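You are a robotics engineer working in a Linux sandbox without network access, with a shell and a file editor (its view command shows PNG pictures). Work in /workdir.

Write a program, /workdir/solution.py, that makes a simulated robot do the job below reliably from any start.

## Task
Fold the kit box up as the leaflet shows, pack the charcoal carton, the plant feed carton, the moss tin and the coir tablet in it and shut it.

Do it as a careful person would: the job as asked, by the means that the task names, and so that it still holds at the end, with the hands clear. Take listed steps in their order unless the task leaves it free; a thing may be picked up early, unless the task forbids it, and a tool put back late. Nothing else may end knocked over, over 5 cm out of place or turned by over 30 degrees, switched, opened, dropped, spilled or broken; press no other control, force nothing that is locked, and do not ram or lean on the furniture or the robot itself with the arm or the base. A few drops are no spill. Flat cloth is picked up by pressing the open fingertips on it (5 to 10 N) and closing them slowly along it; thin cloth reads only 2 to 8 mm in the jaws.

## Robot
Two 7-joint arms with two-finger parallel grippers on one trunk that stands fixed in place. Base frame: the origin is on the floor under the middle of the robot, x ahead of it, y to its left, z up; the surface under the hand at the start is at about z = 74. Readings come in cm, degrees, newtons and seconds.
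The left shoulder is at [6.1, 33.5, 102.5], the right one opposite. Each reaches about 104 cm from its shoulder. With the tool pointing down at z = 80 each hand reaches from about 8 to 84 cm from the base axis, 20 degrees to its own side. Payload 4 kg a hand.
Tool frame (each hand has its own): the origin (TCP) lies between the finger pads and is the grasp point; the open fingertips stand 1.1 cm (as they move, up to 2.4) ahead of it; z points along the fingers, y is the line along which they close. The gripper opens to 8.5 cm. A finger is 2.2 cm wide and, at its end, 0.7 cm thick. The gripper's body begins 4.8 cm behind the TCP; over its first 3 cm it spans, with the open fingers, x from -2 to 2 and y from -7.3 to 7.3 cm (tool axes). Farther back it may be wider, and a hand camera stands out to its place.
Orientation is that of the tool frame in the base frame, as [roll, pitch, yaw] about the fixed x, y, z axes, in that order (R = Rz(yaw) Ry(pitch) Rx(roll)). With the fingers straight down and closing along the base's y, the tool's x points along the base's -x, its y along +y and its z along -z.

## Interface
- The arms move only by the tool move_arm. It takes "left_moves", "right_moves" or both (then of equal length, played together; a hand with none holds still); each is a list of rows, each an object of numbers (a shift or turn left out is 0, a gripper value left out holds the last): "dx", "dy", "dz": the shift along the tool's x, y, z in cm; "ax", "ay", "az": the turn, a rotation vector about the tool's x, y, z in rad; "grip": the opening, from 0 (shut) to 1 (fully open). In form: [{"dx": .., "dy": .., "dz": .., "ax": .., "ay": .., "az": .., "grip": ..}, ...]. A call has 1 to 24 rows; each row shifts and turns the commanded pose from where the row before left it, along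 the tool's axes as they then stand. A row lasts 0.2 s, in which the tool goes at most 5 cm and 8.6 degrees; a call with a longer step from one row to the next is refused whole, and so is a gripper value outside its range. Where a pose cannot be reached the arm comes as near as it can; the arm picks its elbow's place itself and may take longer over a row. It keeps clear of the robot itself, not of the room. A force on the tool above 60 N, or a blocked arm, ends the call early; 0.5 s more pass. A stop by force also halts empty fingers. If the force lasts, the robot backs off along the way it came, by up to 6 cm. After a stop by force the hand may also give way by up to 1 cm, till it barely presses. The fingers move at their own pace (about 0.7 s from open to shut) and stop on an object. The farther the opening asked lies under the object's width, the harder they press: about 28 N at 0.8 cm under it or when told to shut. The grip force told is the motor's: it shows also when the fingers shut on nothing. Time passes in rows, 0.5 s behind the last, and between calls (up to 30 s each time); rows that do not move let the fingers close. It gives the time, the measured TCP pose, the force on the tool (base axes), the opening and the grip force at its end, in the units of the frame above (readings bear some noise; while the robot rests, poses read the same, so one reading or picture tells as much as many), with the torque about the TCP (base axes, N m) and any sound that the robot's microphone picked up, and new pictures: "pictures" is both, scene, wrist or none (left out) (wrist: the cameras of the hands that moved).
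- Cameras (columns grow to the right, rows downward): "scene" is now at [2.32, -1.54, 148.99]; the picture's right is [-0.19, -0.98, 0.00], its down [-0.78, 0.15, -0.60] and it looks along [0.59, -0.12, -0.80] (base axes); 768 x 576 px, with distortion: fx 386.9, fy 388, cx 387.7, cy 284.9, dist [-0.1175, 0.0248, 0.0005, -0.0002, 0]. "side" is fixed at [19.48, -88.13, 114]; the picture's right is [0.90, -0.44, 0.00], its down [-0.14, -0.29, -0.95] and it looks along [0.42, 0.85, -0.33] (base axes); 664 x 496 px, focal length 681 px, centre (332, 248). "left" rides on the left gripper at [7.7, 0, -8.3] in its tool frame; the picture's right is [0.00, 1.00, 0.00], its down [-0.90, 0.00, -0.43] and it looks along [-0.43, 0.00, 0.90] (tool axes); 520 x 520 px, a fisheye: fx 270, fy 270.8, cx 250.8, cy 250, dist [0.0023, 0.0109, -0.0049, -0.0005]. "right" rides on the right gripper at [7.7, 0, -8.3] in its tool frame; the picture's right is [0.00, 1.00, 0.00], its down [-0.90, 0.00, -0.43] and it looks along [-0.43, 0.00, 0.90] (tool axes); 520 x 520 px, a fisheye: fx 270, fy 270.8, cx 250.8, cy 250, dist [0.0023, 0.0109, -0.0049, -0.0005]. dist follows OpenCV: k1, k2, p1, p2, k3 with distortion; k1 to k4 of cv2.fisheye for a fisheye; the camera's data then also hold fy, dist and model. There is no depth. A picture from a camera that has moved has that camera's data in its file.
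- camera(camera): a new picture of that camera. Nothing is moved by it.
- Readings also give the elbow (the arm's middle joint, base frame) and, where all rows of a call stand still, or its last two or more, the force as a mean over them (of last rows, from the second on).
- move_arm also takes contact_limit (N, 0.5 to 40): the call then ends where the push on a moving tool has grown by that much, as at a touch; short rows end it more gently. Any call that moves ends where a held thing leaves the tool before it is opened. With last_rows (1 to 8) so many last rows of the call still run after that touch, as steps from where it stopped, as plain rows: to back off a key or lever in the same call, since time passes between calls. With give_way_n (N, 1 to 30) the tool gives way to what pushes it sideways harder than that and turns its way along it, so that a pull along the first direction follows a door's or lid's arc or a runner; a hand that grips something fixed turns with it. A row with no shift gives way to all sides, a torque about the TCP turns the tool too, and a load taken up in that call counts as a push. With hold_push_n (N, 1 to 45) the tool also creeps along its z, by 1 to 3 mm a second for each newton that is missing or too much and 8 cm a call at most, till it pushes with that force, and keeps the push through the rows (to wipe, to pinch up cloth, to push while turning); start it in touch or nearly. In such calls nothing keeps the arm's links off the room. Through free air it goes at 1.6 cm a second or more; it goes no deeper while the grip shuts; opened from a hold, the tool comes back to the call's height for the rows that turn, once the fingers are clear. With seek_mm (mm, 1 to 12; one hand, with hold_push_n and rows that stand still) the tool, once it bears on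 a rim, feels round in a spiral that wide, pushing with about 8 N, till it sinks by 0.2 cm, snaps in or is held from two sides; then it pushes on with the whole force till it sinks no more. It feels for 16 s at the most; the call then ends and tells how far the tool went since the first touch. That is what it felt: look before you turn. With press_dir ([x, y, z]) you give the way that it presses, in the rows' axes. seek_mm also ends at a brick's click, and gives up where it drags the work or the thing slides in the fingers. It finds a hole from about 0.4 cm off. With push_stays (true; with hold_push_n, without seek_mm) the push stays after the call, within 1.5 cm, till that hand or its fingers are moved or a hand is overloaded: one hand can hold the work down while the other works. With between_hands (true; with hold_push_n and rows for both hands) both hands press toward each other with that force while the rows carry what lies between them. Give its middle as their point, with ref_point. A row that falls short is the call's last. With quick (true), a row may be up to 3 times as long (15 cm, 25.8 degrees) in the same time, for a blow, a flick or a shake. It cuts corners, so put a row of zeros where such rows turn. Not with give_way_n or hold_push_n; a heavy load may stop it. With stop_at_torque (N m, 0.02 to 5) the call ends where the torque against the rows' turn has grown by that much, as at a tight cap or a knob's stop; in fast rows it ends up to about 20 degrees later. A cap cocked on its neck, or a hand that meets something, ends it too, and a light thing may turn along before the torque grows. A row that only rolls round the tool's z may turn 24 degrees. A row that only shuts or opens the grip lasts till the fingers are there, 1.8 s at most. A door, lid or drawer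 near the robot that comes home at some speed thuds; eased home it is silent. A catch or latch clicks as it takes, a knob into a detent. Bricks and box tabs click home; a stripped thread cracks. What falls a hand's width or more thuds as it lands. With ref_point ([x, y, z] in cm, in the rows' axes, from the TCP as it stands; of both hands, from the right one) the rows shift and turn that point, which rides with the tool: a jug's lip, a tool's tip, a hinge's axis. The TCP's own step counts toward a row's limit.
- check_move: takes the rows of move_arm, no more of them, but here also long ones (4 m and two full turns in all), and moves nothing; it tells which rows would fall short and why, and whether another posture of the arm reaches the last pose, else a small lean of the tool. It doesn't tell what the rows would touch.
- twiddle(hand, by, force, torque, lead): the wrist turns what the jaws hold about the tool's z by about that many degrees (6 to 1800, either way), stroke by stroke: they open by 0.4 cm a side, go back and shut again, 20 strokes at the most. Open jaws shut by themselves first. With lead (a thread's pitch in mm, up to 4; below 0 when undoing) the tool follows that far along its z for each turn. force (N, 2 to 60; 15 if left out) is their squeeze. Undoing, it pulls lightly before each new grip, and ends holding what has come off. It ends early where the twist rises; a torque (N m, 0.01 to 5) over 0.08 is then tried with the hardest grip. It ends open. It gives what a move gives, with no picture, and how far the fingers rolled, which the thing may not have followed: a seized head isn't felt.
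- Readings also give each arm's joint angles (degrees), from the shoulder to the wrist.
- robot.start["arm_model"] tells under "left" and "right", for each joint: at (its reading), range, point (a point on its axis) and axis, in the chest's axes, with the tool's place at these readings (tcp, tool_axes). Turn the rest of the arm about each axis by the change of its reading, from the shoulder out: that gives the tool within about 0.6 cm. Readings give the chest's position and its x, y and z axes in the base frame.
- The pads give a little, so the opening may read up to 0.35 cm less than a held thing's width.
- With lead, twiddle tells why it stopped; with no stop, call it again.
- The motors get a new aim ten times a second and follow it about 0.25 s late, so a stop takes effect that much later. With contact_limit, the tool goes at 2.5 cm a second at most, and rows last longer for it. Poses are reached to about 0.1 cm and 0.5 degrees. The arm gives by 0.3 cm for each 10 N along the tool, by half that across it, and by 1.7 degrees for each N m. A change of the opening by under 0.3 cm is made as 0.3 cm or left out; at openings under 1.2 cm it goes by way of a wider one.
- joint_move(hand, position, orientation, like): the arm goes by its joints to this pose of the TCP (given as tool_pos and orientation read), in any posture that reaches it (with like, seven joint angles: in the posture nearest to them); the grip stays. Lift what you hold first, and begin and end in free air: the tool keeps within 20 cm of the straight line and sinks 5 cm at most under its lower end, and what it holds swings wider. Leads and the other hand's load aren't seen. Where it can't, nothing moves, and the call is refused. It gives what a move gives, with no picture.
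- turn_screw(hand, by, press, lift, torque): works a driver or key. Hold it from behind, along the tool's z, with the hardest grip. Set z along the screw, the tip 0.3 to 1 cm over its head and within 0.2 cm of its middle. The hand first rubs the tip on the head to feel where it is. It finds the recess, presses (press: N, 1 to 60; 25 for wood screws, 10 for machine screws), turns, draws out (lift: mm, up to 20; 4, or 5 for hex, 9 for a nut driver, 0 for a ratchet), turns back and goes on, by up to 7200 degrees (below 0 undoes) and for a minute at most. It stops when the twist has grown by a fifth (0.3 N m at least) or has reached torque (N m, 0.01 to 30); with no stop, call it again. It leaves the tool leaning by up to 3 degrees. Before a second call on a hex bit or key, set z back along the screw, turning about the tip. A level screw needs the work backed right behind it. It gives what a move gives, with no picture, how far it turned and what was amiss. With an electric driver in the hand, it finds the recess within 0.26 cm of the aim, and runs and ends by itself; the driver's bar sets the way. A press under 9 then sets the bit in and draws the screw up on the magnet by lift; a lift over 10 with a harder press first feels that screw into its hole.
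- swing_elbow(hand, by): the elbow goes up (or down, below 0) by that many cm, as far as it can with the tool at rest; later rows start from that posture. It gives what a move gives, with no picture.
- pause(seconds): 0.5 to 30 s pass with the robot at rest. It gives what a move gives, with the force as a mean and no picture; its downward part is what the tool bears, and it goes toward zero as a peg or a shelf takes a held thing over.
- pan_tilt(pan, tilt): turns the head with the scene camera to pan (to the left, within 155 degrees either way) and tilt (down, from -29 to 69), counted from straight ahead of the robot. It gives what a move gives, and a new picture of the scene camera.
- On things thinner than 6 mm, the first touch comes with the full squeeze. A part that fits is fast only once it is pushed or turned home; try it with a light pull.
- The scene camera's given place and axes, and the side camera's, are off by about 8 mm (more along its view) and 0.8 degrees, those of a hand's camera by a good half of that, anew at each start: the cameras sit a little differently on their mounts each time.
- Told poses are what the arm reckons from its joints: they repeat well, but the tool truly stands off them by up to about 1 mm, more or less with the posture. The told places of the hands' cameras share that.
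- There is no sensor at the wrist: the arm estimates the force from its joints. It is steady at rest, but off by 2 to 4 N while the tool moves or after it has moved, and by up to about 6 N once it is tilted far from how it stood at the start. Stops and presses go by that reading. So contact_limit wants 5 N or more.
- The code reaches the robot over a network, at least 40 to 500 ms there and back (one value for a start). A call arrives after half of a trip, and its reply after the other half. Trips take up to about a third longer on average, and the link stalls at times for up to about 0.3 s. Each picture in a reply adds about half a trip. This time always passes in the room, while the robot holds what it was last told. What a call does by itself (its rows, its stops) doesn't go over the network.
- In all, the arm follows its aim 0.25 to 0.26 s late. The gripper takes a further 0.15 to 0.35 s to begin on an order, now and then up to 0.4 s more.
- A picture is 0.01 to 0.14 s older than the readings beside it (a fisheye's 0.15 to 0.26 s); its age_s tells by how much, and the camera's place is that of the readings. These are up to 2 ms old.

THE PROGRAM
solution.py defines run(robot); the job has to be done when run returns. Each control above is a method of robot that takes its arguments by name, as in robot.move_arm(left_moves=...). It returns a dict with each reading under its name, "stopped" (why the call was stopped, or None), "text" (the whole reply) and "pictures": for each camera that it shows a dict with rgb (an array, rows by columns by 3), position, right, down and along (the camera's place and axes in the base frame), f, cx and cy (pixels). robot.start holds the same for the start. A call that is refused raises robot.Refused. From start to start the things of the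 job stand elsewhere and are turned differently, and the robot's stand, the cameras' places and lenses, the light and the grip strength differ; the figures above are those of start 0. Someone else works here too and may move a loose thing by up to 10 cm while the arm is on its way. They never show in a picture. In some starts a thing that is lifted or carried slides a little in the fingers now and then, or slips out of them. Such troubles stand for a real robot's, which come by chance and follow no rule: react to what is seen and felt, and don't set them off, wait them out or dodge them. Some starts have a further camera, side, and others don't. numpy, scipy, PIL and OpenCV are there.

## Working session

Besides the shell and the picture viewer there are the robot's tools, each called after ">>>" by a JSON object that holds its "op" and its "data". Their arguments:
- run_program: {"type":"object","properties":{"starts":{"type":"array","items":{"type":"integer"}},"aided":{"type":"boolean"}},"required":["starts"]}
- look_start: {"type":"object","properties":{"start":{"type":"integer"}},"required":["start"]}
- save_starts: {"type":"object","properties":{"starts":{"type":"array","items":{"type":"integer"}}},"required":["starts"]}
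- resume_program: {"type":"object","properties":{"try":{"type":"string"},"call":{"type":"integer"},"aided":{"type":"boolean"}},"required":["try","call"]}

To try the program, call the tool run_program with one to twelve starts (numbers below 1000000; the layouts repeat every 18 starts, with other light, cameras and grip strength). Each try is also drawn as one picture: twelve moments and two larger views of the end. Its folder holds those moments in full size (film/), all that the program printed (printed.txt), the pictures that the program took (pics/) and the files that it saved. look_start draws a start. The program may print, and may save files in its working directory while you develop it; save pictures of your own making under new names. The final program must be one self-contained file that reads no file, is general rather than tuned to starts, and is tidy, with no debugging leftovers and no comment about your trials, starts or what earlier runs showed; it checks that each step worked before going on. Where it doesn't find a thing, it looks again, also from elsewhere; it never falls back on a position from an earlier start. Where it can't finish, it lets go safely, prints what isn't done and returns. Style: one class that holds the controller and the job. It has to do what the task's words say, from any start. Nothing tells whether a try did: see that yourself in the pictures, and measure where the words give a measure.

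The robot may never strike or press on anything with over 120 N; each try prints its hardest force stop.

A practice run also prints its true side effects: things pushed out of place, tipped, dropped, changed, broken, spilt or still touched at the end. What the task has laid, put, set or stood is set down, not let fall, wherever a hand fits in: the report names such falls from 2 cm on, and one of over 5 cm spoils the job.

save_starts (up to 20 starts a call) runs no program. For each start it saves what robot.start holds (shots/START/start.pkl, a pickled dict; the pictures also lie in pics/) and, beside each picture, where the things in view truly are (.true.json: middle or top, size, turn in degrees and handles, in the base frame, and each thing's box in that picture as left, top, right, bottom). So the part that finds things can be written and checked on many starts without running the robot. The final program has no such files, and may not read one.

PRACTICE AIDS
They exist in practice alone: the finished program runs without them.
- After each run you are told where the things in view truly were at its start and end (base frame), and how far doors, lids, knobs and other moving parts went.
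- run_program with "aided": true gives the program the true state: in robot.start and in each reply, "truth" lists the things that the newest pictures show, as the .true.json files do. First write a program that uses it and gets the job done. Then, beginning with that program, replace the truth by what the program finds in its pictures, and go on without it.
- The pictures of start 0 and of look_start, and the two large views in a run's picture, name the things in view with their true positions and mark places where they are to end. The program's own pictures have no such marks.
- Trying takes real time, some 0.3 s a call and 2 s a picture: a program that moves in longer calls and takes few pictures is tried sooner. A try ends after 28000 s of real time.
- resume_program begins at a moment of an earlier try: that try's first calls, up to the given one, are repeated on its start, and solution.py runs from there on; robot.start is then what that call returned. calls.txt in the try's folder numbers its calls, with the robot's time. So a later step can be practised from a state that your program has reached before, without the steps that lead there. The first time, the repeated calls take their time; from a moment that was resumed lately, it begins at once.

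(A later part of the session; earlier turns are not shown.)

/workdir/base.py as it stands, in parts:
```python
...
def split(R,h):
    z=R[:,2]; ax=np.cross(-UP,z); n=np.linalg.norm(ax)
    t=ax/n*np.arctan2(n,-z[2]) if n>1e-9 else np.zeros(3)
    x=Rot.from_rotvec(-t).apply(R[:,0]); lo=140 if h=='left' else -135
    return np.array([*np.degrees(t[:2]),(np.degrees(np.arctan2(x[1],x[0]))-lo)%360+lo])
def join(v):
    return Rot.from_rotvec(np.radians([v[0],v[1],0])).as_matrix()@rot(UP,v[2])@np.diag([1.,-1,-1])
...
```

```bash
cd /workdir && cat src/c_vision.py; cat build; cat mkres
```

```text
    # ---------------------------------------------------------------- cameras

    def view(self, name, picture):
        """A picture with its colours balanced on the table and the robot masked out."""
        view = dict(picture, name=name)
        view['clear'] = self.clear_of_robot(view)
        colour = cv2.GaussianBlur(picture['rgb'].astype(np.float32), (0, 0), 0.7)
        view['colour'] = colour / self.white_of(view, colour)
        red, green, blue = cv2.split(view['colour'])
        view['card'] = (red - blue) / (green + 10) / CARD_TINT
        cool = (blue - np.maximum(red, green)) / (green + 10)
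        view['charcoal carton'] = 4 * np.clip(np.minimum(cool, 0.4 - 2 * cool), -0.2, 0.1) - 1.4 * np.log(green + 10)
        view['plant feed carton'] = np.maximum((np.minimum(red, green) - blue) / (green + 10) - 0.25, 0) / 0.4
        brown = (red - 1.6 * green + 0.6 * blue) / (green + 10) / 0.27
        view['coir tablet'] = np.maximum(np.minimum(brown, 4 - 1.5 * brown), -0.1)
        view['moss tin'] = np.maximum(green - np.maximum(red, blue), 0) / (green + 10) / 0.3
        return view

    def white_of(self, view, colour):
        """A camera's colour cast: the tint of the least warm part of the work area, taken once."""
        if view['name'] not in self.white:
            area = np.stack(np.meshgrid(np.arange(45, 66), np.arange(-22, 50), [self.table]), -1)
            pixels = self.project(view, area.reshape(-1, 3))
            seen = self.sample(colour, pixels)[self.sample(view['clear'], pixels) > 0.99]
            seen = seen[(seen.min(1) > 40) & (seen.max(1) < 250)]
            if len(seen) < 100:
                return np.float32(1)
            tints = (seen / seen[:, 1:2])[np.argsort(seen[:, 0] / seen[:, 2])]
            self.white[view['name']] = np.median(tints[len(tints) // 20:len(tints) // 3], axis=0)
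        return self.white[view['name']]

    def camera(self, view, mount=None):
        """The camera's place and axes, corrected for how it sits on its mount."""
        mount = self.mount[view['name']] if mount is None else mount
        axes = np.array([view['right'], view['down'], view['along']], float)
        turn = cv2.Rodrigues(np.radians(mount[3:]))[0]
        return np.array(view['position']) + mount[:3] @ axes, turn @ axes

    def project(self, view, points, mount=None):
        """The pixels at which points show; far outside the picture for those behind the lens."""
        place, axes = self.camera(view, mount)
        x, y, z = np.moveaxis((points - place) @ axes.T, -1, 0)
        side = np.hypot(x, y) + 1e-9
        off_axis = np.arctan2(side, z)
        k = view.get('dist', np.zeros(5))
        if view.get('model') == 'fisheye':
            scale = off_axis * np.polyval([*k[3::-1], 1], off_axis ** 2) / side
            x, y, limit = x * scale, y * scale, 1.3
        else:
            x, y, limit = x / np.maximum(z, 1e-3), y / np.maximum(z, 1e-3), 1.05
            r2 = x * x + y * y
            scale = np.polyval([k[4], k[1], k[0], 1], r2)
            x, y = (x * scale + 2 * k[2] * x * y + k[3] * (r2 + 2 * x * x),
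                    y * scale + 2 * k[3] * x * y + k[2] * (r2 + 2 * y * y))
        pixels = np.stack([view['f'] * x + view['cx'], view.get('fy', view['f']) * y + view['cy']], -1)
        return np.where((off_axis < limit)[..., None], pixels, -2000.0)

    def rays(self, view, pixels):
        """The directions in which pixels look."""
        matrix = np.array([[view['f'], 0, view['cx']], [0, view.get('fy', view['f']), view['cy']],
                           [0, 0, 1.0]])
        lens = cv2.fisheye if view.get('model') == 'fisheye' else cv2
        flat = lens.undistortPoints(pixels.reshape(-1, 1, 2).astype(float), matrix,
                                    np.array(view.get('dist', np.zeros(5)), float))[:, 0]
        rays = np.column_stack([flat, np.ones(len(flat))]) @ self.camera(view)[1]
        return rays / np.linalg.norm(rays, axis=1, keepdims=True)

    def limbs(self, hand, own_camera):
        """An arm as rods with round ends: (one end, the other, radius)."""
        place, axes = self.measured(hand)
        width = self.reply[hand + '_grip_width']
        rods = [((0, -5.5, -6.5), (0, 5.5, -6.5), 3.0)]
        for side in (-1, 1):
            knuckle = (0, side * (width / 2 + 1.2), tip_ahead(width) - 4.5)
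            rods += [((0, side * (width / 2 + 0.4), tip_ahead(width) - 0.7), knuckle, 1.55),
                     (knuckle, (0, side * 6, -5), 1.7)]
        if not own_camera:
            rods += [((0, 0, -11), (8.5, 0, -9.5), 3.0), ((0, 0, -10), (0, 0, -WRIST_BEHIND_TCP), 5.8)]
        rods = [(place + axes @ a, place + axes @ b, radius) for a, b, radius in rods]
        if not own_camera:
            elbow = np.array(self.reply[hand + '_elbow'])
            rods += [(place - WRIST_BEHIND_TCP * axes[:, 2], elbow, 6.5), (elbow, SHOULDER[hand], 7.0)]
        return rods

    def clear_of_robot(self, view):
        """1 where the picture shows the room, 0 on the robot and outside a fisheye's circle."""
        rows, columns = view['rgb'].shape[:2]
        grid = np.stack(np.meshgrid(np.arange(1.5, columns, 4), np.arange(1.5, rows, 4)), -1)
        place, rays = self.camera(view)[0], self.rays(view, grid)
        clear = np.ones(len(rays), bool)
        for hand in HANDS:
            for a, b, radius in self.limbs(hand, hand == view['name']):
                start = (a - place) - (rays @ (a - place))[:, None] * rays
                run = (b - a) - (rays @ (b - a))[:, None] * rays
                t = np.clip(-(start * run).sum(1) / ((run * run).sum(1) + 1e-9), 0, 1)[:, None]
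                ahead = ((a - place + t * (b - a)) * rays).sum(1) > 0
                clear &= ~ahead | (np.linalg.norm(start + t * run, axis=1) > radius)
        clear = clear.reshape(grid.shape[:2])
        if view.get('model') == 'fisheye':
            clear &= np.hypot(grid[..., 0] - view['cx'], grid[..., 1] - view['cy']) < 1.08 * view['f']
            clear &= grid[..., 1] < view['cy'] + 0.35 * view['f']
        return cv2.resize(clear.astype(np.float32), (columns, rows), interpolation=cv2.INTER_NEAREST)

    @staticmethod
    def sample(image, pixels):
        """An image's values at pixels; 0 outside it."""
        count = pixels.size // 2
        flat = np.zeros((count // 1024 * 1024 + 1024, 2), np.float32)
        flat[:count] = pixels.reshape(-1, 2)
        values = cv2.remap(image, flat.reshape(-1, 1024, 2), None, cv2.INTER_LINEAR)
        return values.reshape(-1, *image.shape[2:])[:count].reshape(*pixels.shape[:-1], *image.shape[2:])

    # ---------------------------------------------------------------- fitting outlines

    def box_slabs(self, state):
        """Each panel as a slab in the base frame: (rim points, outward directions, half thickness)."""
        places, slabs = {}, []
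        for name, (parent, crease, outward, _) in PANELS.items():
            if parent is None:
                turn, shift = rot(UP, state['yaw']), np.array([state['x'], state['y'], self.table + BOARD / 2])
            else:
                turn, shift = places[parent]
                fold, pivot = rot(np.cross([*outward, 0], UP), state[name]), np.array([*crease, 0])
                turn, shift = turn @ fold, shift + turn @ (pivot - fold @ pivot)
            places[name] = turn, shift
            slabs.append((RIMS[name][0] @ turn.T + shift, RIMS[name][1] @ turn.T, turn[:, 2] * BOARD / 2))
        return slabs

    def silhouette(self, view, slabs):
        """1 on the pixels that the slabs cover."""
        mask = np.zeros(view['clear'].shape, np.uint8)
        for points, _, half in slabs:
            faces = np.round(8 * self.project(view, np.array([points + half, points - half]))).astype(np.int32)
            if np.linalg.norm(half) > BOARD:
                faces = [cv2.convexHull(np.vstack(faces))[:, 0]]
            for face in faces:
                face = face[face[:, 0] > -8000]
                if len(face) > 2:
                    cv2.fillPoly(mask, [face], 1, shift=3)
        return mask

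    def match_edges(self, view, slabs, layer, reach):
        """Seeks the edge near each free point of the slabs' outline, within reach (cm).

        Gives the points' numbers and faces, the outline's normals in the picture, the pixels
        at which the edges lie, and which of the points found an edge at all.
        """
        points, outward, half = self.stacked(slabs)
        middle = self.project(view, points)
        along = self.project(view, points + np.cross(outward, half)) - middle
        normal = along[:, ::-1] * [1, -1] / (np.linalg.norm(along, axis=1, keepdims=True) + 1e-9)
        normal *= np.sign(((self.project(view, points + 0.1 * outward) - middle) * normal).sum(1))[:, None]
        face = np.sign(((self.project(view, points + half) - middle) * normal).sum(1))[:, None]
        pixel = self.project(view, points + face * half)
        beside = pixel[:, None] + normal[:, None] * np.array([-3, 2.5, 5])[:, None]
        covered = self.sample(self.silhouette(view, slabs), beside)
        free = (self.sample(view['clear'], beside).min(1) > 0.99) & (covered[:, 1:].max(1) == 0)
        index = np.flatnonzero(free & (covered[:, 0] > 0))
        pixel, normal = pixel[index], normal[index]
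        span = np.maximum(2.5, reach * view['f'] / np.linalg.norm(points[index] - view['position'], axis=1))
        steps = np.arange(-np.ceil(span.max(initial=3)) - 3, np.ceil(span.max(initial=3)) + 3.1, 0.5)
        line = pixel[:, None] + normal[:, None] * steps[:, None]
        profile = sum(self.sample(view[layer], line + normal[:, None, ::-1] * [s, -s]) for s in (-1.2, 0, 1.2)) / 3
        drop = sum(profile[:, 4 - k:-4 - k] - profile[:, 4 + k:len(steps) - 4 + k] for k in (1, 2, 3, 4)) / 4
        steps = steps[4:-4]
        merit = np.minimum(drop, 0.6 + 0.2 * drop) * (1 - 0.4 * (steps / span[:, None]) ** 2)
        peak = (drop >= np.roll(drop, 1, 1)) & (drop >= np.roll(drop, -1, 1)) & (abs(steps) <= span[:, None])
        best = np.argmax(np.where(peak & (self.sample(view['clear'], line[:, 4:-4]) > 0.99), merit, 0), axis=1)
        before, top, after = (drop[np.arange(len(index)), np.clip(best + k, 0, len(steps) - 1)] for k in (-1, 0, 1))
        offset = steps[best] + 0.25 * (after - before) / (2 * top - before - after + 1e-6)
        return index, face[index], normal, pixel + normal * offset[:, None], (best > 0) & (top > 0.22)

    @staticmethod
    def stacked(slabs):
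        return (np.vstack([slab[0] for slab in slabs]), np.vstack([slab[1] for slab in slabs]),
                np.vstack([np.broadcast_to(slab[2], slab[0].shape) for slab in slabs]))

    def fit(self, views, shape, guess, spread, layer, reaches, calibrate=False):
        """Fits a shape's outline to the edges in the views by robust least squares.

        The entries of guess that spread names are free, within about that much; with calibrate the
        cameras' mounts are too. Gives the state and, per view, (points on an edge, points in sight).
        """
        names, state = list(spread), dict(guess)
        cameras = sorted({view['name'] for view in views}) if calibrate else []
        prior = np.array([*spread.values(), *[MOUNT_SPREAD[name] for name in cameras for _ in range(6)]])
        for reach in reaches:
            slabs = shape(state)
            points, _, half = self.stacked(slabs)
            nudged = [self.stacked(shape({**state, name: state[name] + 0.05})) for name in names]
            system = np.diag(prior ** -2.0)
            pull = -system @ np.array([*[state[name] - guess[name] for name in names],
                                       *[value for name in cameras for value in self.mount[name]]])
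            rows, support = [], []
            for view in views:
                index, face, normal, edge, found = self.match_edges(view, slabs, layer, reach)
                spot = points[index] + face * half[index]
                pixel = self.project(view, spot)
                slope = np.zeros((len(index), len(prior)))
                for k, (moved, _, moved_half) in enumerate(nudged):
                    shift = self.project(view, moved[index] + face * moved_half[index]) - pixel
                    slope[:, k] = (shift * normal).sum(1) / 0.05
                for k in range(6 if calibrate else 0):
                    shift = self.project(view, spot, self.mount[view['name']] + 0.05 * np.eye(6)[k]) - pixel
                    slope[:, len(names) + 6 * cameras.index(view['name']) + k] = (shift * normal).sum(1) / 0.05
                miss = ((edge - pixel) * normal).sum(1)
                scale = view['f'] / np.linalg.norm(spot - view['position'], axis=1)
                noise = 0.8 + 0.08 * scale
                found &= abs(slope).max(1, initial=0) < 500
                rows.append(np.column_stack([slope, miss, 0.4 + 0.3 * reach * scale])[found] / noise[found, None])
                support.append((int((found & (abs(miss) < 0.9 + 0.2 * scale)).sum()), len(index)))
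            rows = np.vstack(rows)
            slope, miss, tolerance = rows[:, :-2], rows[:, -2], rows[:, -1]
            step = np.zeros(len(prior))
            for _ in range(4):
                weighted = slope.T / (1 + ((miss - slope @ step) / tolerance) ** 2) ** 1.5
                step = np.linalg.solve(system + weighted @ slope, pull + weighted @ miss)
            state.update({name: state[name] + change for name, change in zip(names, step)})
            for name, change in zip(cameras, step[len(names):].reshape(-1, 6)):
                self.mount[name] = self.mount[name] + change
        return state, np.array(support)

    @staticmethod
    def card_votes(view):
        """+1 on card-coloured pixels, -1 on others, 0 on the robot."""
        card = view['card']
        return np.clip(np.minimum(4 * card - 2.4, 7 - 4 * card), -1, 1) * view['clear']

    def search_box(self, views, xs, ys, yaws):
        """The place on a grid where the box, folded as it now is, lies most on card colour."""
        points, outward, _ = self.stacked(self.box_slabs({**self.box, 'x': 0, 'y': 0, 'yaw': 0}))
        points = (points - 0.7 * outward)[::5]
        places = np.stack(np.meshgrid(xs, ys, [0]), -1).reshape(-1, 1, 3)
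        votes = [cv2.blur(self.card_votes(view), (5, 5)) for view in views]
        scores = np.array([sum(self.sample(vote, self.project(view, places + points @ rot(UP, yaw).T)).sum(1)
                               for view, vote in zip(views, votes)) for yaw in yaws])
        turn, place = np.unravel_index(scores.argmax(), scores.shape)
        return {**self.box, 'x': places[place, 0, 0], 'y': places[place, 0, 1], 'yaw': float(yaws[turn])}

    # ---------------------------------------------------------------- the table and the things

    def from_above(self, view, layer, height=0.0):
        """A layer of a view as seen from above on the map's grid; NaN where the view shows nothing."""
        pixels = self.project(view, MAP + (self.table + height) * UP)
        values = self.sample(view[layer], pixels)
        values[self.sample(view['clear'], pixels) < 0.99] = np.nan
        return values

    @staticmethod
    def median_of(stack):
        """The median along the first axis over the values that are not NaN."""
        ordered, count = np.sort(stack, axis=0), np.isfinite(stack).sum(axis=0, keepdims=True)
        return sum(np.take_along_axis(ordered, i, axis=0)[0] for i in ((count - 1) // 2, count // 2)) / 2

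    def map_table(self, views):
        """Finds the table's near edge, the things on its top and the room there is round them."""
        outlines = [((points - self.table * UP - MAP[0, 0])[:, 1::-1] / CELL).round().astype(np.int32)
                    for points, _, _ in self.box_slabs(self.box)]
        blank = np.zeros(MAP.shape[:2], np.uint8)
        for outline in outlines:
            cv2.fillPoly(blank, [outline], 1)
        blank = cv2.dilate(blank, np.ones((9, 9))) > 0
        middle = ~blank & (abs(MAP[..., 1] - 16) < 38)
        layers = []
        for view in views:
            colour = np.log(self.from_above(view, 'colour') + 5)
            level = colour[middle & (abs(MAP[..., 0] - self.box['x'] - 4) < 12), 1]
            if view['name'] in HANDS and np.isfinite(level).sum() > 200:
                layers.append(colour - np.nanmedian(level))
        layers = np.array(layers)
        tint = layers.max(axis=3) - layers.min(axis=3)
        rough = np.minimum(abs(layers - np.roll(layers, 4, axis=2))[..., 1], 0.15) + np.minimum(tint, 0.15)
        rough[:, ~middle] = np.nan
        profile = np.nan_to_num(self.median_of(np.hstack(rough).T), nan=0.1)
        step, xs = np.convolve(profile, np.repeat([-1, 1], 6), 'valid'), MAP[6:-5, 0, 0] - CELL / 2
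        first = np.argmax(step > 0.7 * step[xs < self.box['x']].max())
        self.edge = xs[first + step[first:first + 4].argmax()]
        shade = np.nan_to_num(self.median_of(layers[..., 1]), nan=-3).astype(np.float32)
        contrast = cv2.morphologyEx(cv2.blur(shade, (3, 3)), cv2.MORPH_GRADIENT, np.ones((5, 5)))
        plain = (blank | (contrast < 0.3) & (self.median_of(tint) < 0.16)) & (MAP[..., 0] > self.edge)
        regions = cv2.connectedComponents(plain.astype(np.uint8), connectivity=4)[1]
        free = regions == np.bincount(regions[blank & plain]).argmax()
        hull = cv2.convexHull(np.argwhere(free)[:, ::-1].astype(np.int32))
        self.top = (cv2.fillConvexPoly(np.zeros(MAP.shape[:2], np.uint8), hull, 1)
                    & cv2.dilate(free.astype(np.uint8), np.ones((25, 25)))) > 0
        for name in THINGS:
            self.things[name] = self.find_thing(views, name, self.top)
            if self.things[name]:
                free |= self.top & (self.distance_to(name, MAP) < 6.5)
        free = ndimage.binary_closing(free | (MAP[..., 0] < self.edge + 1.5), iterations=3, border_value=1)
        self.room = CELL * (ndimage.distance_transform_edt(free) - ndimage.distance_transform_edt(~free))

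    def room_at(self, points):
        """How far points lie from whatever stands fixed on the table, or from its far ends."""
        cells = np.moveaxis(points[..., :2] - MAP[0, 0, :2], -1, 0) / CELL
        return ndimage.map_coordinates(self.room, cells, order=1, mode='nearest')

    @staticmethod
    def middle(thing):
        return np.array([thing['x'], thing['y'], 0.0])

    def off_middle(self, thing):
        """How far a thing lies from the middle of the box's floor, along u or v."""
        return abs(self.to_box(self.middle(thing))[:2]).max()

    def distance_to(self, name, points):
        """How far points lie from a thing's middle, seen from above."""
        return np.linalg.norm((points - self.middle(self.things[name]))[..., :2], axis=-1)

    def around(self, spot, radius):
        """The part of the table's top that lies within radius of a spot."""
        return self.top & (np.linalg.norm(MAP[..., :2] - spot[:2], axis=-1) < radius)

    def gap_to(self, name, points):
        """How far points lie outside a thing's outline, seen from above."""
        thing = self.things[name]
        if thing['size'][0] == thing['size'][1]:
            return self.distance_to(name, points) - thing['size'][0] / 2
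        offset = ((points - self.middle(thing)) @ rot(UP, thing['yaw']))[..., :2]
        return (abs(offset) - np.array(thing['size'][:2]) / 2).max(axis=-1)

    def thing_slabs(self, state):
        """A thing as one thick slab, lying as state says."""
        length, breadth, height = state['size']
        middle = self.middle(state) + (self.table + state['foot'] + height / 2) * UP
        turn = rot(UP, state['yaw'])
        if length == height:
            turn, breadth, height = turn @ rot(U, 90), height, breadth
        if length == breadth:
            outline = [polar(length / 2, angle) for angle in range(0, 360, 12)]
        else:
            outline = mirrored([(length / 2, -breadth / 2), (length / 2, breadth / 2)])
        points, outward = rim(outline, 0.45)
        return [(points @ turn.T + middle, outward @ turn.T, turn[:, 2] * height / 2)]

    def spots(self, views, name, area, core):
        """Places in an area of the map where the thing's colour stands out over a core's radius, best first."""
        def ring(layer, radius):
            shifts = [np.round(polar(radius / CELL, angle)).astype(int) for angle in range(0, 360, 30)]
            return np.sort([np.roll(layer, tuple(shift), axis=(0, 1))[area] for shift in shifts], axis=0)

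        scores = []
        for view in views:
            layer = self.from_above(view, name, 1.5)
            filled = cv2.morphologyEx(np.nan_to_num(layer, nan=-9), cv2.MORPH_CLOSE,
                                      np.ones((9, 9) if name == 'moss tin' else (5, 5)))
            scores.append(ring(filled + 0 * layer, core)[2] - ring(layer, 4.6)[7])
        score, places = np.nan_to_num(self.median_of(np.array(scores))), MAP[area][:, :2]
        spots = []
        while len(spots) < 3 and score.max(initial=0) > 0.15:
            distance = np.linalg.norm(places - places[score.argmax()], axis=1)
            spots.append(places[(distance < 3) & (score > 0.7 * score.max())].mean(axis=0))
            score[distance < 4] = 0
        return spots

    def find_thing(self, views, name, area, upset=False):
        """How a thing lies, and how much of its outline shows there (0 to 1); None if none does.

        With upset it may also stand on a narrow side or lie on another thing.
        """
        length, breadth, height = THINGS[name]
        spots, lies = self.spots(views, name, area, 1.3), [(THINGS[name], 0.0, 0.0)]
        if upset:
            spots += self.spots(views, name, area, 0.6)
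            lies += [(THINGS[name], height + BOARD, 0.08), ((length, height, breadth), 0.0, 0.06),
                     ((breadth, height, length), 0.0, 0.12)]
        near = [view for view in views if view['name'] in HANDS]
        found = []
        for (x, y), (size, foot, doubt) in product(spots, lies):
            turns = {'yaw': 25} if size[0] != size[1] else {}
            for yaw in range(0, 180, 36 if turns else 180):
                guess = {'x': x, 'y': y, 'yaw': yaw, 'foot': foot, 'size': size}
                state, support = self.fit(near, self.thing_slabs, guess,
                                          {'x': 1.2, 'y': 1.2, **turns}, name, (1.5, 1, 0.7, 0.5, 0.4))
                found.append({**state, 'sure': self.share(support, 34) - doubt})
        return max((state for state in found if state['sure'] > 0.5), key=lambda state: state['sure'], default=None)
#!/bin/bash
# build [experiment.py] : job.py = tidy program ; solution.py = job.py (+ dev + experiment)
cd /workdir; cat $(ls src/[a-z]_*.py) > job.py
if [ -n "$1" ]; then cat job.py src/dev.py $1 > solution.py; else cp job.py solution.py; fi
python3 -m py_compile solution.py
#!/usr/bin/env python3
# mkres RUN_START CALL body.py : builds solution.py that restores the job's state of that call and runs body(j)
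import sys,pickle,zlib,base64,os
d,n,body=sys.argv[1],int(sys.argv[2]),sys.argv[3]
blob=base64.b64encode(zlib.compress(open(f'/workdir/runs/{d}/state_{n:04d}.pkl','rb').read())).decode()
open('/workdir/tmp/x1.py','w').write(f'''
import zlib, base64
STATE = pickle.loads(zlib.decompress(base64.b64decode("{blob}")))
{open(body).read()}
def run(robot):
    j = start_job(robot); vars(j).update(STATE); body(j)
''')
os.system('/workdir/build tmp/x1.py')
```

```bash
cd /workdir && DROP='FBE|FFE|NBE|NFE' ./lg 036_start64 'shut the' 70 260 | sed -n '28,60p'; for s in $(ls -d runs/036_*); do echo -n "$s "; grep -E '^ +true' $s/log.txt | tail -1 | cut -c1-250; done
```

```text
#417 841s shut Fl[0,0,-1] R[-0.36,-13.06,5.82] w0.0 e1.12 j6=51 Fr[-2,-1,-1]
      true (58.60,2.10,0.0) BW=89 FBE=90 FFE=90 FLAP=68 FW=89 IW=88 LID=62 NBE=90 NFE=90 WT=91
#418 844s shut Fl[1,0,0] R[0.03,-6.25,8.35] w0.0 e0.06 j6=46 Fr[-2,-4,1]
      true (58.70,2.10,0.0) BW=88 FBE=89 FFE=90 FLAP=144 FW=89 IW=88 LID=63 NBE=90 NFE=90 WT=91
#419 846s shut L[0.09,5.07,5.51] w8.0 e0.28 j6=42 Fl[1,3,5] R[-0.08,-7.03,6.31] w0.0 e0.07 j6=46 Fr[-3,-2,0]
      true (58.70,2.10,0.0) BW=90 FBE=90 FFE=90 FLAP=144 FW=89 IW=88 LID=69 NBE=90 NFE=90 WT=91
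#420 847s shut L[0.14,4.86,5.5] w7.9 e0.63 j6=43 Fl[-2,0,8] R[-0.02,-7.36,6.35] w0.0 e0.05 j6=46 Fr[-1,-2,-2]
      true (58.70,2.10,0.0) BW=90 FBE=90 FFE=90 FLAP=152 FW=89 IW=88 LID=73 NBE=90 NFE=90 WT=91
#421 849s shut Fl[2,0,0] R[-0.04,-4.9,9.48] w0.0 e0.16 j6=47 Fr[-2,-1,1]
      true (58.70,2.10,0.0) BW=90 FBE=90 FW=92 FLAP=95 FW=89 IW=88 LID=82 NBE=90 NW=93 WT=91
#422 851s shut Fl[2,-1,-1] R[0.01,-5.07,5.51] w0.0 e0.11 j6=44 Fr[-2,-1,3]
      true (58.70,2.10,0.0) BW=90 FBE=90 FFE=90 FLAP=90 FW=89 IW=88 LID=90 NBE=90 NFE=90 WT=91
#423 856s shut Fl[2,-1,-1] Fr[-2,-1,2]
      true (58.70,2.10,0.0) BW=90 FBE=90 FFE=90 FLAP=90 FW=89 IW=88 LID=90 NBE=90 NFE=90 WT=91
#424 858s shut L[-0.0,13.02,15.79] w7.7 e0.11 j6=56 Fl[-1,-1,-3] Fr[-2,-1,2]
      true (58.70,2.10,0.0) FFE=90 FS=89 FW=92 FLAP=89 FW=89 IW=88 LID=91 NFE=90 NW=93 WT=91
#425 860s shut Fl[-1,-1,-3] R[0.02,-5.09,7.32] w0.0 e0.09 j6=45 Fr[-1,-2,0]
      true (58.70,2.10,0.0) FFE=90 FS=89 FW=92 FLAP=89 FW=89 IW=88 LID=90 NFE=90 NW=93 WT=91
#426 863s shut Fl[-1,-1,-3] Fr[-1,-2,0]
      true (58.70,2.10,0.0) FFE=90 FS=89 FW=92 FLAP=89 FW=89 IW=88 LID=90 NFE=90 NW=93 WT=91
#427 865s withdraw L[0.03,12.91,17.73] w7.8 e0.08 j6=58 Fl[2,-1,-4] R[0.05,-5.06,16.88] w0.0 e0.08 j6=57 Fr[-2,0,0]
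      true (58.70,2.10,0.0) BW=87 FFE=90 FW=92 FLAP=89 FW=89 IW=88 LID=90 NFE=90 NW=93 WT=91
#428 867s withdraw L[-5.97,15.9,19.48] w0.0 e0.15 j6=66 Fl[-1,0,0] R[-5.94,-13.97,19.52] w0.0 e0.09 j6=70 Fr[0,0,1]
      true (58.70,2.10,0.0) BW=87 FFE=90 FLAP=89 FW=89 IW=88 LID=90 NBE=89 NFE=90 NW=93 WT=91
#429 868s look L[-5.97,15.9,19.47] w0.0 e0.01 j6=66 Fl[-1,0,0] R[-5.94,-13.98,19.52] w0.0 e0.01 j6=70 Fr[0,0,1]
      true (58.70,2.10,0.0) BW=87 FFE=90 FLAP=89 FW=89 IW=88 LID=90 NBE=89 NFE=90 NW=93 WT=91
      SEEN 0.51 (58.64,3.68,-0.6) BW=89 FBE=90 FFE=90 FS=90 FW=93 FLAP=88 FW=90 IW=90 LID=82 NBE=90 NFE=90 NS=90 NW=94 WT=90 err [(-0.1), (1.6), (-0.6)] {'LID': -9} 0.1s
      SEEN 0.97 (58.62,2.17,-0.6) BW=89 FBE=90 FFE=90 FS=90 FW=93 FLAP=88 FW=90 IW=90 LID=87 NBE=90 NFE=90 NS=90 NW=94 WT=90 err [(-0.1), (0.1), (-0.6)] {'LID': -3} 0.1s
runs/036_start50       true (57.60,6.80,-1.0) BW=88 FFE=90 FLAP=87 FW=89 IW=88 LID=92 NBE=90 NFE=90 NW=92 WT=92
runs/036_start55       true (48.10,15.00,1.0) BW=88 FFE=90 FLAP=87 FW=89 IW=89 LID=93 NBE=90 NFE=90 NW=93 WT=90
runs/036_start57       true (53.30,9.20,1.0) BW=88 FFE=90 FLAP=88 FW=89 IW=88 LID=92 NBE=89 NFE=90 NW=92 WT=91
runs/036_start58       true (57.90,1.80,3.0) BW=47 FW=94 FLAP=74 FW=89 IW=88 LID=33 NBE=87 NFE=90 NW=92 WT=91
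runs/036_start59       true (55.70,7.70,0.0) BW=88 FFE=90 FLAP=87 FW=89 IW=90 LID=92 NBE=90 NFE=90 NW=93 WT=90
runs/036_start64       true (58.70,2.10,0.0) BW=87 FFE=90 FLAP=89 FW=89 IW=88 LID=90 NBE=89 NFE=90 NW=93 WT=91
runs/036_start66       true (57.40,5.30,0.0) BW=88 FFE=90 FLAP=88 FW=89 IW=90 LID=92 NBE=90 NFE=90 NW=92 WT=89
runs/036_start67       true (53.80,10.10,3.0) BW=88 FFE=90 FLAP=87 FW=89 IW=87 LID=92 NBE=89 NFE=90 NW=92 WT=92
runs/036_start69       true (48.10,9.20,-1.0) BW=46 FW=94 FLAP=70 FW=90 IW=86 LID=34 NBE=86 NFE=90 NW=94 WT=93
runs/036_start71       true (50.10,13.40,0.0) BW=88 FFE=90 FLAP=87 FW=89 IW=87 LID=93 NBE=90 NFE=90 NW=93 WT=92
runs/036_start72       true (53.20,5.00,3.0) BW=88 FFE=90 FLAP=87 FW=89 IW=88 LID=92 NBE=90 NFE=90 NW=92 WT=91
runs/036_start79       true (48.80,14.10,0.0) BW=88 FFE=90 FLAP=88 FW=89 IW=90 LID=92 NBE=90 NFE=90 NW=92 WT=90
```

```bash
cd /workdir && cat src/dev.py
```

```text
# ======================= DEV ONLY =======================
import pickle, sys, time as _time, traceback
LOG = open('log.txt', 'w')
def say(*a): print(*a, file=LOG, flush=True)
TRUE = {'kit box left side': 'near side', 'kit box right side': 'far side', 'kit box front wall': 'front wall', 'kit box back wall': 'back wall',
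        'kit box left back ear': 'near back ear', 'kit box left front ear': 'near front ear', 'kit box right back ear': 'far back ear',
        'kit box right front ear': 'far front ear', 'kit box wall top': 'wall top', 'kit box inner wall': 'inner wall', 'kit box lid': 'lid',
        'kit box left lid wing': 'near wing', 'kit box right lid wing': 'far wing', 'kit box lid flap': 'flap'}
def short(n): return ''.join(w[0] for w in n.split()).upper() if ' ' in n else n.upper()
def truth_of(r):
    t = {}
    for e in r.get('truth') or []:
        if e['name'] in TRUE: t[TRUE[e['name']]] = e['now']
        elif e['name'] == 'kit box': t.update(x=e['centre'][0], y=e['centre'][1], yaw=e['yaw'], tilt=e['tilt'])
        elif 'centre' in e: t[e['name']] = (*e['centre'], e.get('yaw'), e.get('tilt'))
    return t
class Spy:
    def __init__(s, robot):
        s.robot = robot; s.start = robot.start; s.Refused = robot.Refused; s.n = 0; s.job = None; s.keys = robot.start['text']
        s.save(robot.start)
    def save(s, r):
        d = {k: v for k, v in r.items() if k != 'pictures'}
        d['pictures'] = {n: {**p, 'rgb': cv2.imencode('.png', np.ascontiguousarray(p['rgb']))[1]} for n, p in r['pictures'].items() if n != 'side'}
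        if s.job: d['job'] = {k: v for k, v in vars(s.job).items() if k in KEEP}
        pickle.dump(d, open(f'look_{s.n:04d}.pkl', 'wb'))
    def __getattr__(s, name):
        def call(**kw):
            r = getattr(s.robot, name)(**kw); s.n += 1; j = s.job
            if r.get('pictures'): s.save(r)
            f = sys._getframe(1); chain = []
            while f and len(chain) < 2:
                if f.f_code.co_name not in ('move', 'go', 'fly', 'press', 'wrapped', '<lambda>', 'attempt', 'guarded', 'jaws', 'photograph', 'pinch', 'wait'): chain.append(f'{f.f_code.co_name}:{f.f_lineno}')
                f = f.f_back
            t = f"#{s.n} {r['time']:.0f}s {'<'.join(chain)}"
            if j is not None and name != 'check_move':
                old = j.reply; j.reply = r
                for h in HANDS:
                    if h + '_moves' in kw:
                        e = np.linalg.norm(j.measured(h)[0] - j.aim[h][0])
                        t += f" {h[0].upper()}{np.round(j.tip(h), 2).tolist()} w{j.width(h):.1f} e{e:.2f} j6={r[h + '_joint angles'][5]:.0f}"
                    t += f" F{h[0]}{np.round(j.force(h)).astype(int).tolist()}"
                j.reply = old
            if r['stopped']: t += ' STOP ' + str(r['stopped'])[:300] + str([r[h + '_joint angles'] for h in HANDS])
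            for l in r['text'].split('\n'):
                k = l.split(':')[0]
                if k not in s.keys and 'joints allow' not in k and 'mean force' not in k and 'still pressing' not in k and l != r['stopped']: t += ' | ' + l[:250]
            say(t.replace(', ', ','))
            tr = truth_of(r)
            if tr: say('      true', fmt(tr))
            return r
        return call
KEEP = ('mount', 'white', 'table', 'box', 'things', 'edge', 'opening', 'holder', 'carried')
def fmt(b):
    return (f"({b['x']:.2f},{b['y']:.2f},{b['yaw']:.1f})" if 'x' in b else '') + (f" tilt{b['tilt']}" if b.get('tilt') else '') + ' ' + ' '.join(f"{short(n)}={b[n]:.0f}" for n in sorted(CREASES) if n in b and abs(b[n]) > 1.5)
class DevPacker(KitPacker):
    def attempt(self, label, step, unsure):
        say('=====', label, f"call {self.robot.n} t={self.reply['time']:.0f}")
        pickle.dump({k: v for k, v in vars(self).items() if k not in ('robot', 'reply')}, open(f'state_{self.robot.n:04d}.pkl', 'wb'))
        def wrapped():
            try: step()
            except Exception as e:
                say('!!!!!', label, repr(e), traceback.format_exc().split('\n')[-7:-1] if not isinstance(e, RuntimeError) else ''); raise
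        return super().attempt(label, wrapped, unsure)
    def locate(self, views, unsure):
        t0 = _time.process_time(); q = super().locate(views, unsure); t = truth_of(self.reply)
        e = [round(self.box[k] - t[k], 1) for k in ('x', 'y', 'yaw')] if 'x' in t else ''
        say(f'      SEEN {q:.2f}', fmt(self.box), 'err', str(e).replace('np.float64', ''), {short(n): round(self.box[n] - t[n]) for n in unsure if n in t}, f'{_time.process_time() - t0:.1f}s')
        return q
    def find_thing(self, views, name, area, upset=False):
        f = super().find_thing(views, name, area, upset); t = truth_of(self.reply).get(name)
        if sys._getframe(1).f_locals.get('name') != name and sys._getframe(1).f_code.co_name == 'find' and (not f or not t or f['sure'] <= 0.75 or np.hypot(f['x'] - t[0], f['y'] - t[1]) < 0.5): return f
        say('      THING', name, f and f"({f['x']:.1f},{f['y']:.1f},{f['yaw']:.0f}) sure {f['sure']:.2f}" + (f" LIE {f['size']} {f['foot']}" if f['foot'] or f['size'] != THINGS[name] else ''), 'true', t, sys._getframe(1).f_code.co_name)
        return f
    def plan(self, needs, later):
        g, b = super().plan(needs, later)
        say('      PLAN', np.round(self.here(), 1), '->', np.round(g, 1), b, 'short', np.round(self.shortfall(np.array([self.here(), g]), needs), 1), 'edge', self.edge)
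        return g, b
def start_job(robot):
    spy = Spy(robot); j = DevPacker(spy); spy.job = j
    return j
def run(robot):
    start_job(robot).run()
```

```bash
cd /workdir && cat > tmp/sh.py <<'E'
import sys,glob,re
for d in sorted(sum((glob.glob(f'runs/{r}_*') for r in sys.argv[1:]),[])):
    try: t=open(d+'/log.txt').read()
    except: continue
    if '===== shut' in t: t=t[t.index('===== shut'):]
    if '!!!!!' in t: t=t[:t.index('!!!!!')]
    L=t.split('\n'); out=[]
    for i,l in enumerate(L):
        if re.match(r'#\d+ \d+s (shut|lean_on|ease)',l) and i+1<len(L) and 'true' in L[i+1]:
            g=lambda k:(re.search(k+r'=(-?\d+)',L[i+1]) or [0,'-'])[1]
            out.append(f"{g('BW')}/{g('LID')}/{g('FLAP')}")
    print(d[5:],' '.join(out[7:]))
E
python3 tmp/sh.py 036 032 031
```

```text
031_start36 90/29/- 90/50/69 90/67/69 90/68/68 85/74/121 86/80/110 87/84/97 89/86/93 88/87/92 88/92/88 88/92/88 -/92/88 -/92/88 -/92/88
031_start37 
031_start38 
031_start39 90/32/- 90/54/69 90/68/69 90/67/66 85/74/121 86/80/111 87/85/102 90/86/93 88/88/91 88/92/87 88/92/87 -/92/87 -/92/87 -/92/87
031_start40 90/30/- 90/49/68 90/66/68 90/67/68 85/74/122 86/80/114 87/83/103 90/85/94 90/86/93 89/91/89 88/92/88 -/92/87 -/92/87 -/92/87
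031_start41 90/30/- 90/52/68 90/68/68 90/68/68 85/74/115 88/80/112 87/86/97 88/87/92 87/89/90 88/92/87 88/92/87 -/92/87 -/92/87 -/92/87
031_start43 90/45/69 90/55/69 90/68/69 90/69/65 86/74/118 86/81/108 87/85/98 87/87/91 87/87/91 88/93/87 88/93/87 -/93/87 -/93/87 -/93/87
031_start46 90/29/- 90/48/69 90/65/69 90/65/69 85/72/131 86/78/125 86/80/116 90/84/95 88/91/88 88/91/88 -/92/88 -/92/88 -/92/88
031_start48 90/41/- 90/54/70 90/68/69 90/68/68 85/74/117 87/80/110 87/84/94 87/86/91 87/87/91 87/87/91 88/92/87 88/92/87 -/92/87 -/92/87 -/92/87
031_start49 90/29/- 90/48/69 90/63/69 89/65/69 85/70/139 86/77/134 86/79/137 90/82/96 89/91/89 89/91/89 -/92/88 -/92/88 -/92/88
031_start52 
031_start81 90/30/- 90/51/68 90/67/68 90/66/66 85/72/126 86/79/119 87/83/109 90/84/94 90/85/94 89/91/89 88/91/89 -/92/87 -/92/87 -/92/87
032_start24 90/31/- 90/48/69 90/64/69 90/64/69 85/70/130 86/77/124 86/80/126 90/82/95 88/91/88 88/91/88 -/92/88 -/92/88 -/92/88
032_start32 
032_start44 90/33/- 90/51/68 90/68/68 90/65/67 85/72/129 86/78/120 86/82/111 90/86/93 89/86/93 89/91/89 89/91/89 -/91/88 -/92/88 -/92/88
032_start47 90/32/- 90/48/69 90/65/69 90/64/69 85/70/138 86/76/134 86/79/137 90/82/95 90/91/90 90/91/90 -/91/89 -/91/89 -/91/89
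032_start51 
032_start56 90/38/- 90/50/68 90/66/68 90/66/68 85/72/126 86/79/118 87/83/108 89/85/93 88/86/93 88/92/87 88/92/87 -/92/87 -/92/87 -/92/87
032_start61 
032_start70 90/38/- 90/49/69 90/66/69 90/67/69 85/73/122 86/80/113 87/84/106 88/86/92 87/87/91 88/92/87 88/92/87 -/92/87 -/92/87 -/92/87
036_start50 90/32/- 90/48/69 90/66/69 90/66/69 85/73/126 86/79/118 87/82/107 89/85/93 88/86/92 88/92/87 88/92/87 -/92/87 -/92/87 -/92/87
036_start55 90/34/- 90/49/68 90/67/68 90/68/68 85/74/116 87/81/110 87/85/99 88/88/91 87/88/90 88/93/87 88/93/87 -/93/87 -/93/87 -/93/87
036_start57 90/30/- 90/47/69 90/65/69 90/65/68 85/71/138 86/78/131 86/79/130 90/82/96 90/91/90 90/91/90 -/91/89 -/92/88 -/92/88
036_start58 90/32/- 90/48/70 90/64/70 86/53/69 86/49/112 89/56/119 84/65/112 74/57/131 74/55/124
036_start59 90/30/- 90/52/68 90/68/68 90/66/66 85/72/127 86/78/121 86/82/110 90/85/94 90/86/93 89/92/88 88/92/88 -/92/87 -/92/87 -/92/87
036_start64 90/28/- 90/49/68 90/66/68 89/62/68 88/63/144 90/69/144 90/73/152 90/82/95 90/90/90 90/90/90 -/91/89 -/90/89 -/90/89
036_start66 90/31/- 90/47/69 90/64/69 90/66/69 85/72/127 86/79/120 87/82/110 89/85/93 89/86/93 88/92/88 88/92/88 -/92/88 -/92/88 -/92/88
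036_start67 90/44/- 90/56/68 90/68/68 90/69/64 86/75/118 86/81/105 87/80/106 87/85/100 87/88/91 87/88/91 88/92/87 88/92/87 -/92/87 -/92/87 -/92/87
036_start69 90/29/- 90/49/70 90/67/70 88/57/69 88/53/113 90/60/113 84/66/102 76/57/128 76/57/122
036_start71 90/28/- 90/50/69 90/68/69 90/65/66 85/72/127 86/78/121 87/82/109 90/85/94 89/86/92 88/93/87 88/93/87 -/93/87 -/93/87 -/93/87
036_start72 90/30/- 90/49/69 90/65/69 90/66/69 85/73/124 86/79/115 87/83/108 89/85/93 88/85/93 88/92/87 88/92/87 -/92/87 -/92/87 -/92/87
036_start79 90/32/- 90/48/69 90/64/69 90/65/69 85/72/129 86/78/121 86/81/116 90/83/95 88/92/88 88/92/88 -/92/88 -/92/88 -/92/88
```

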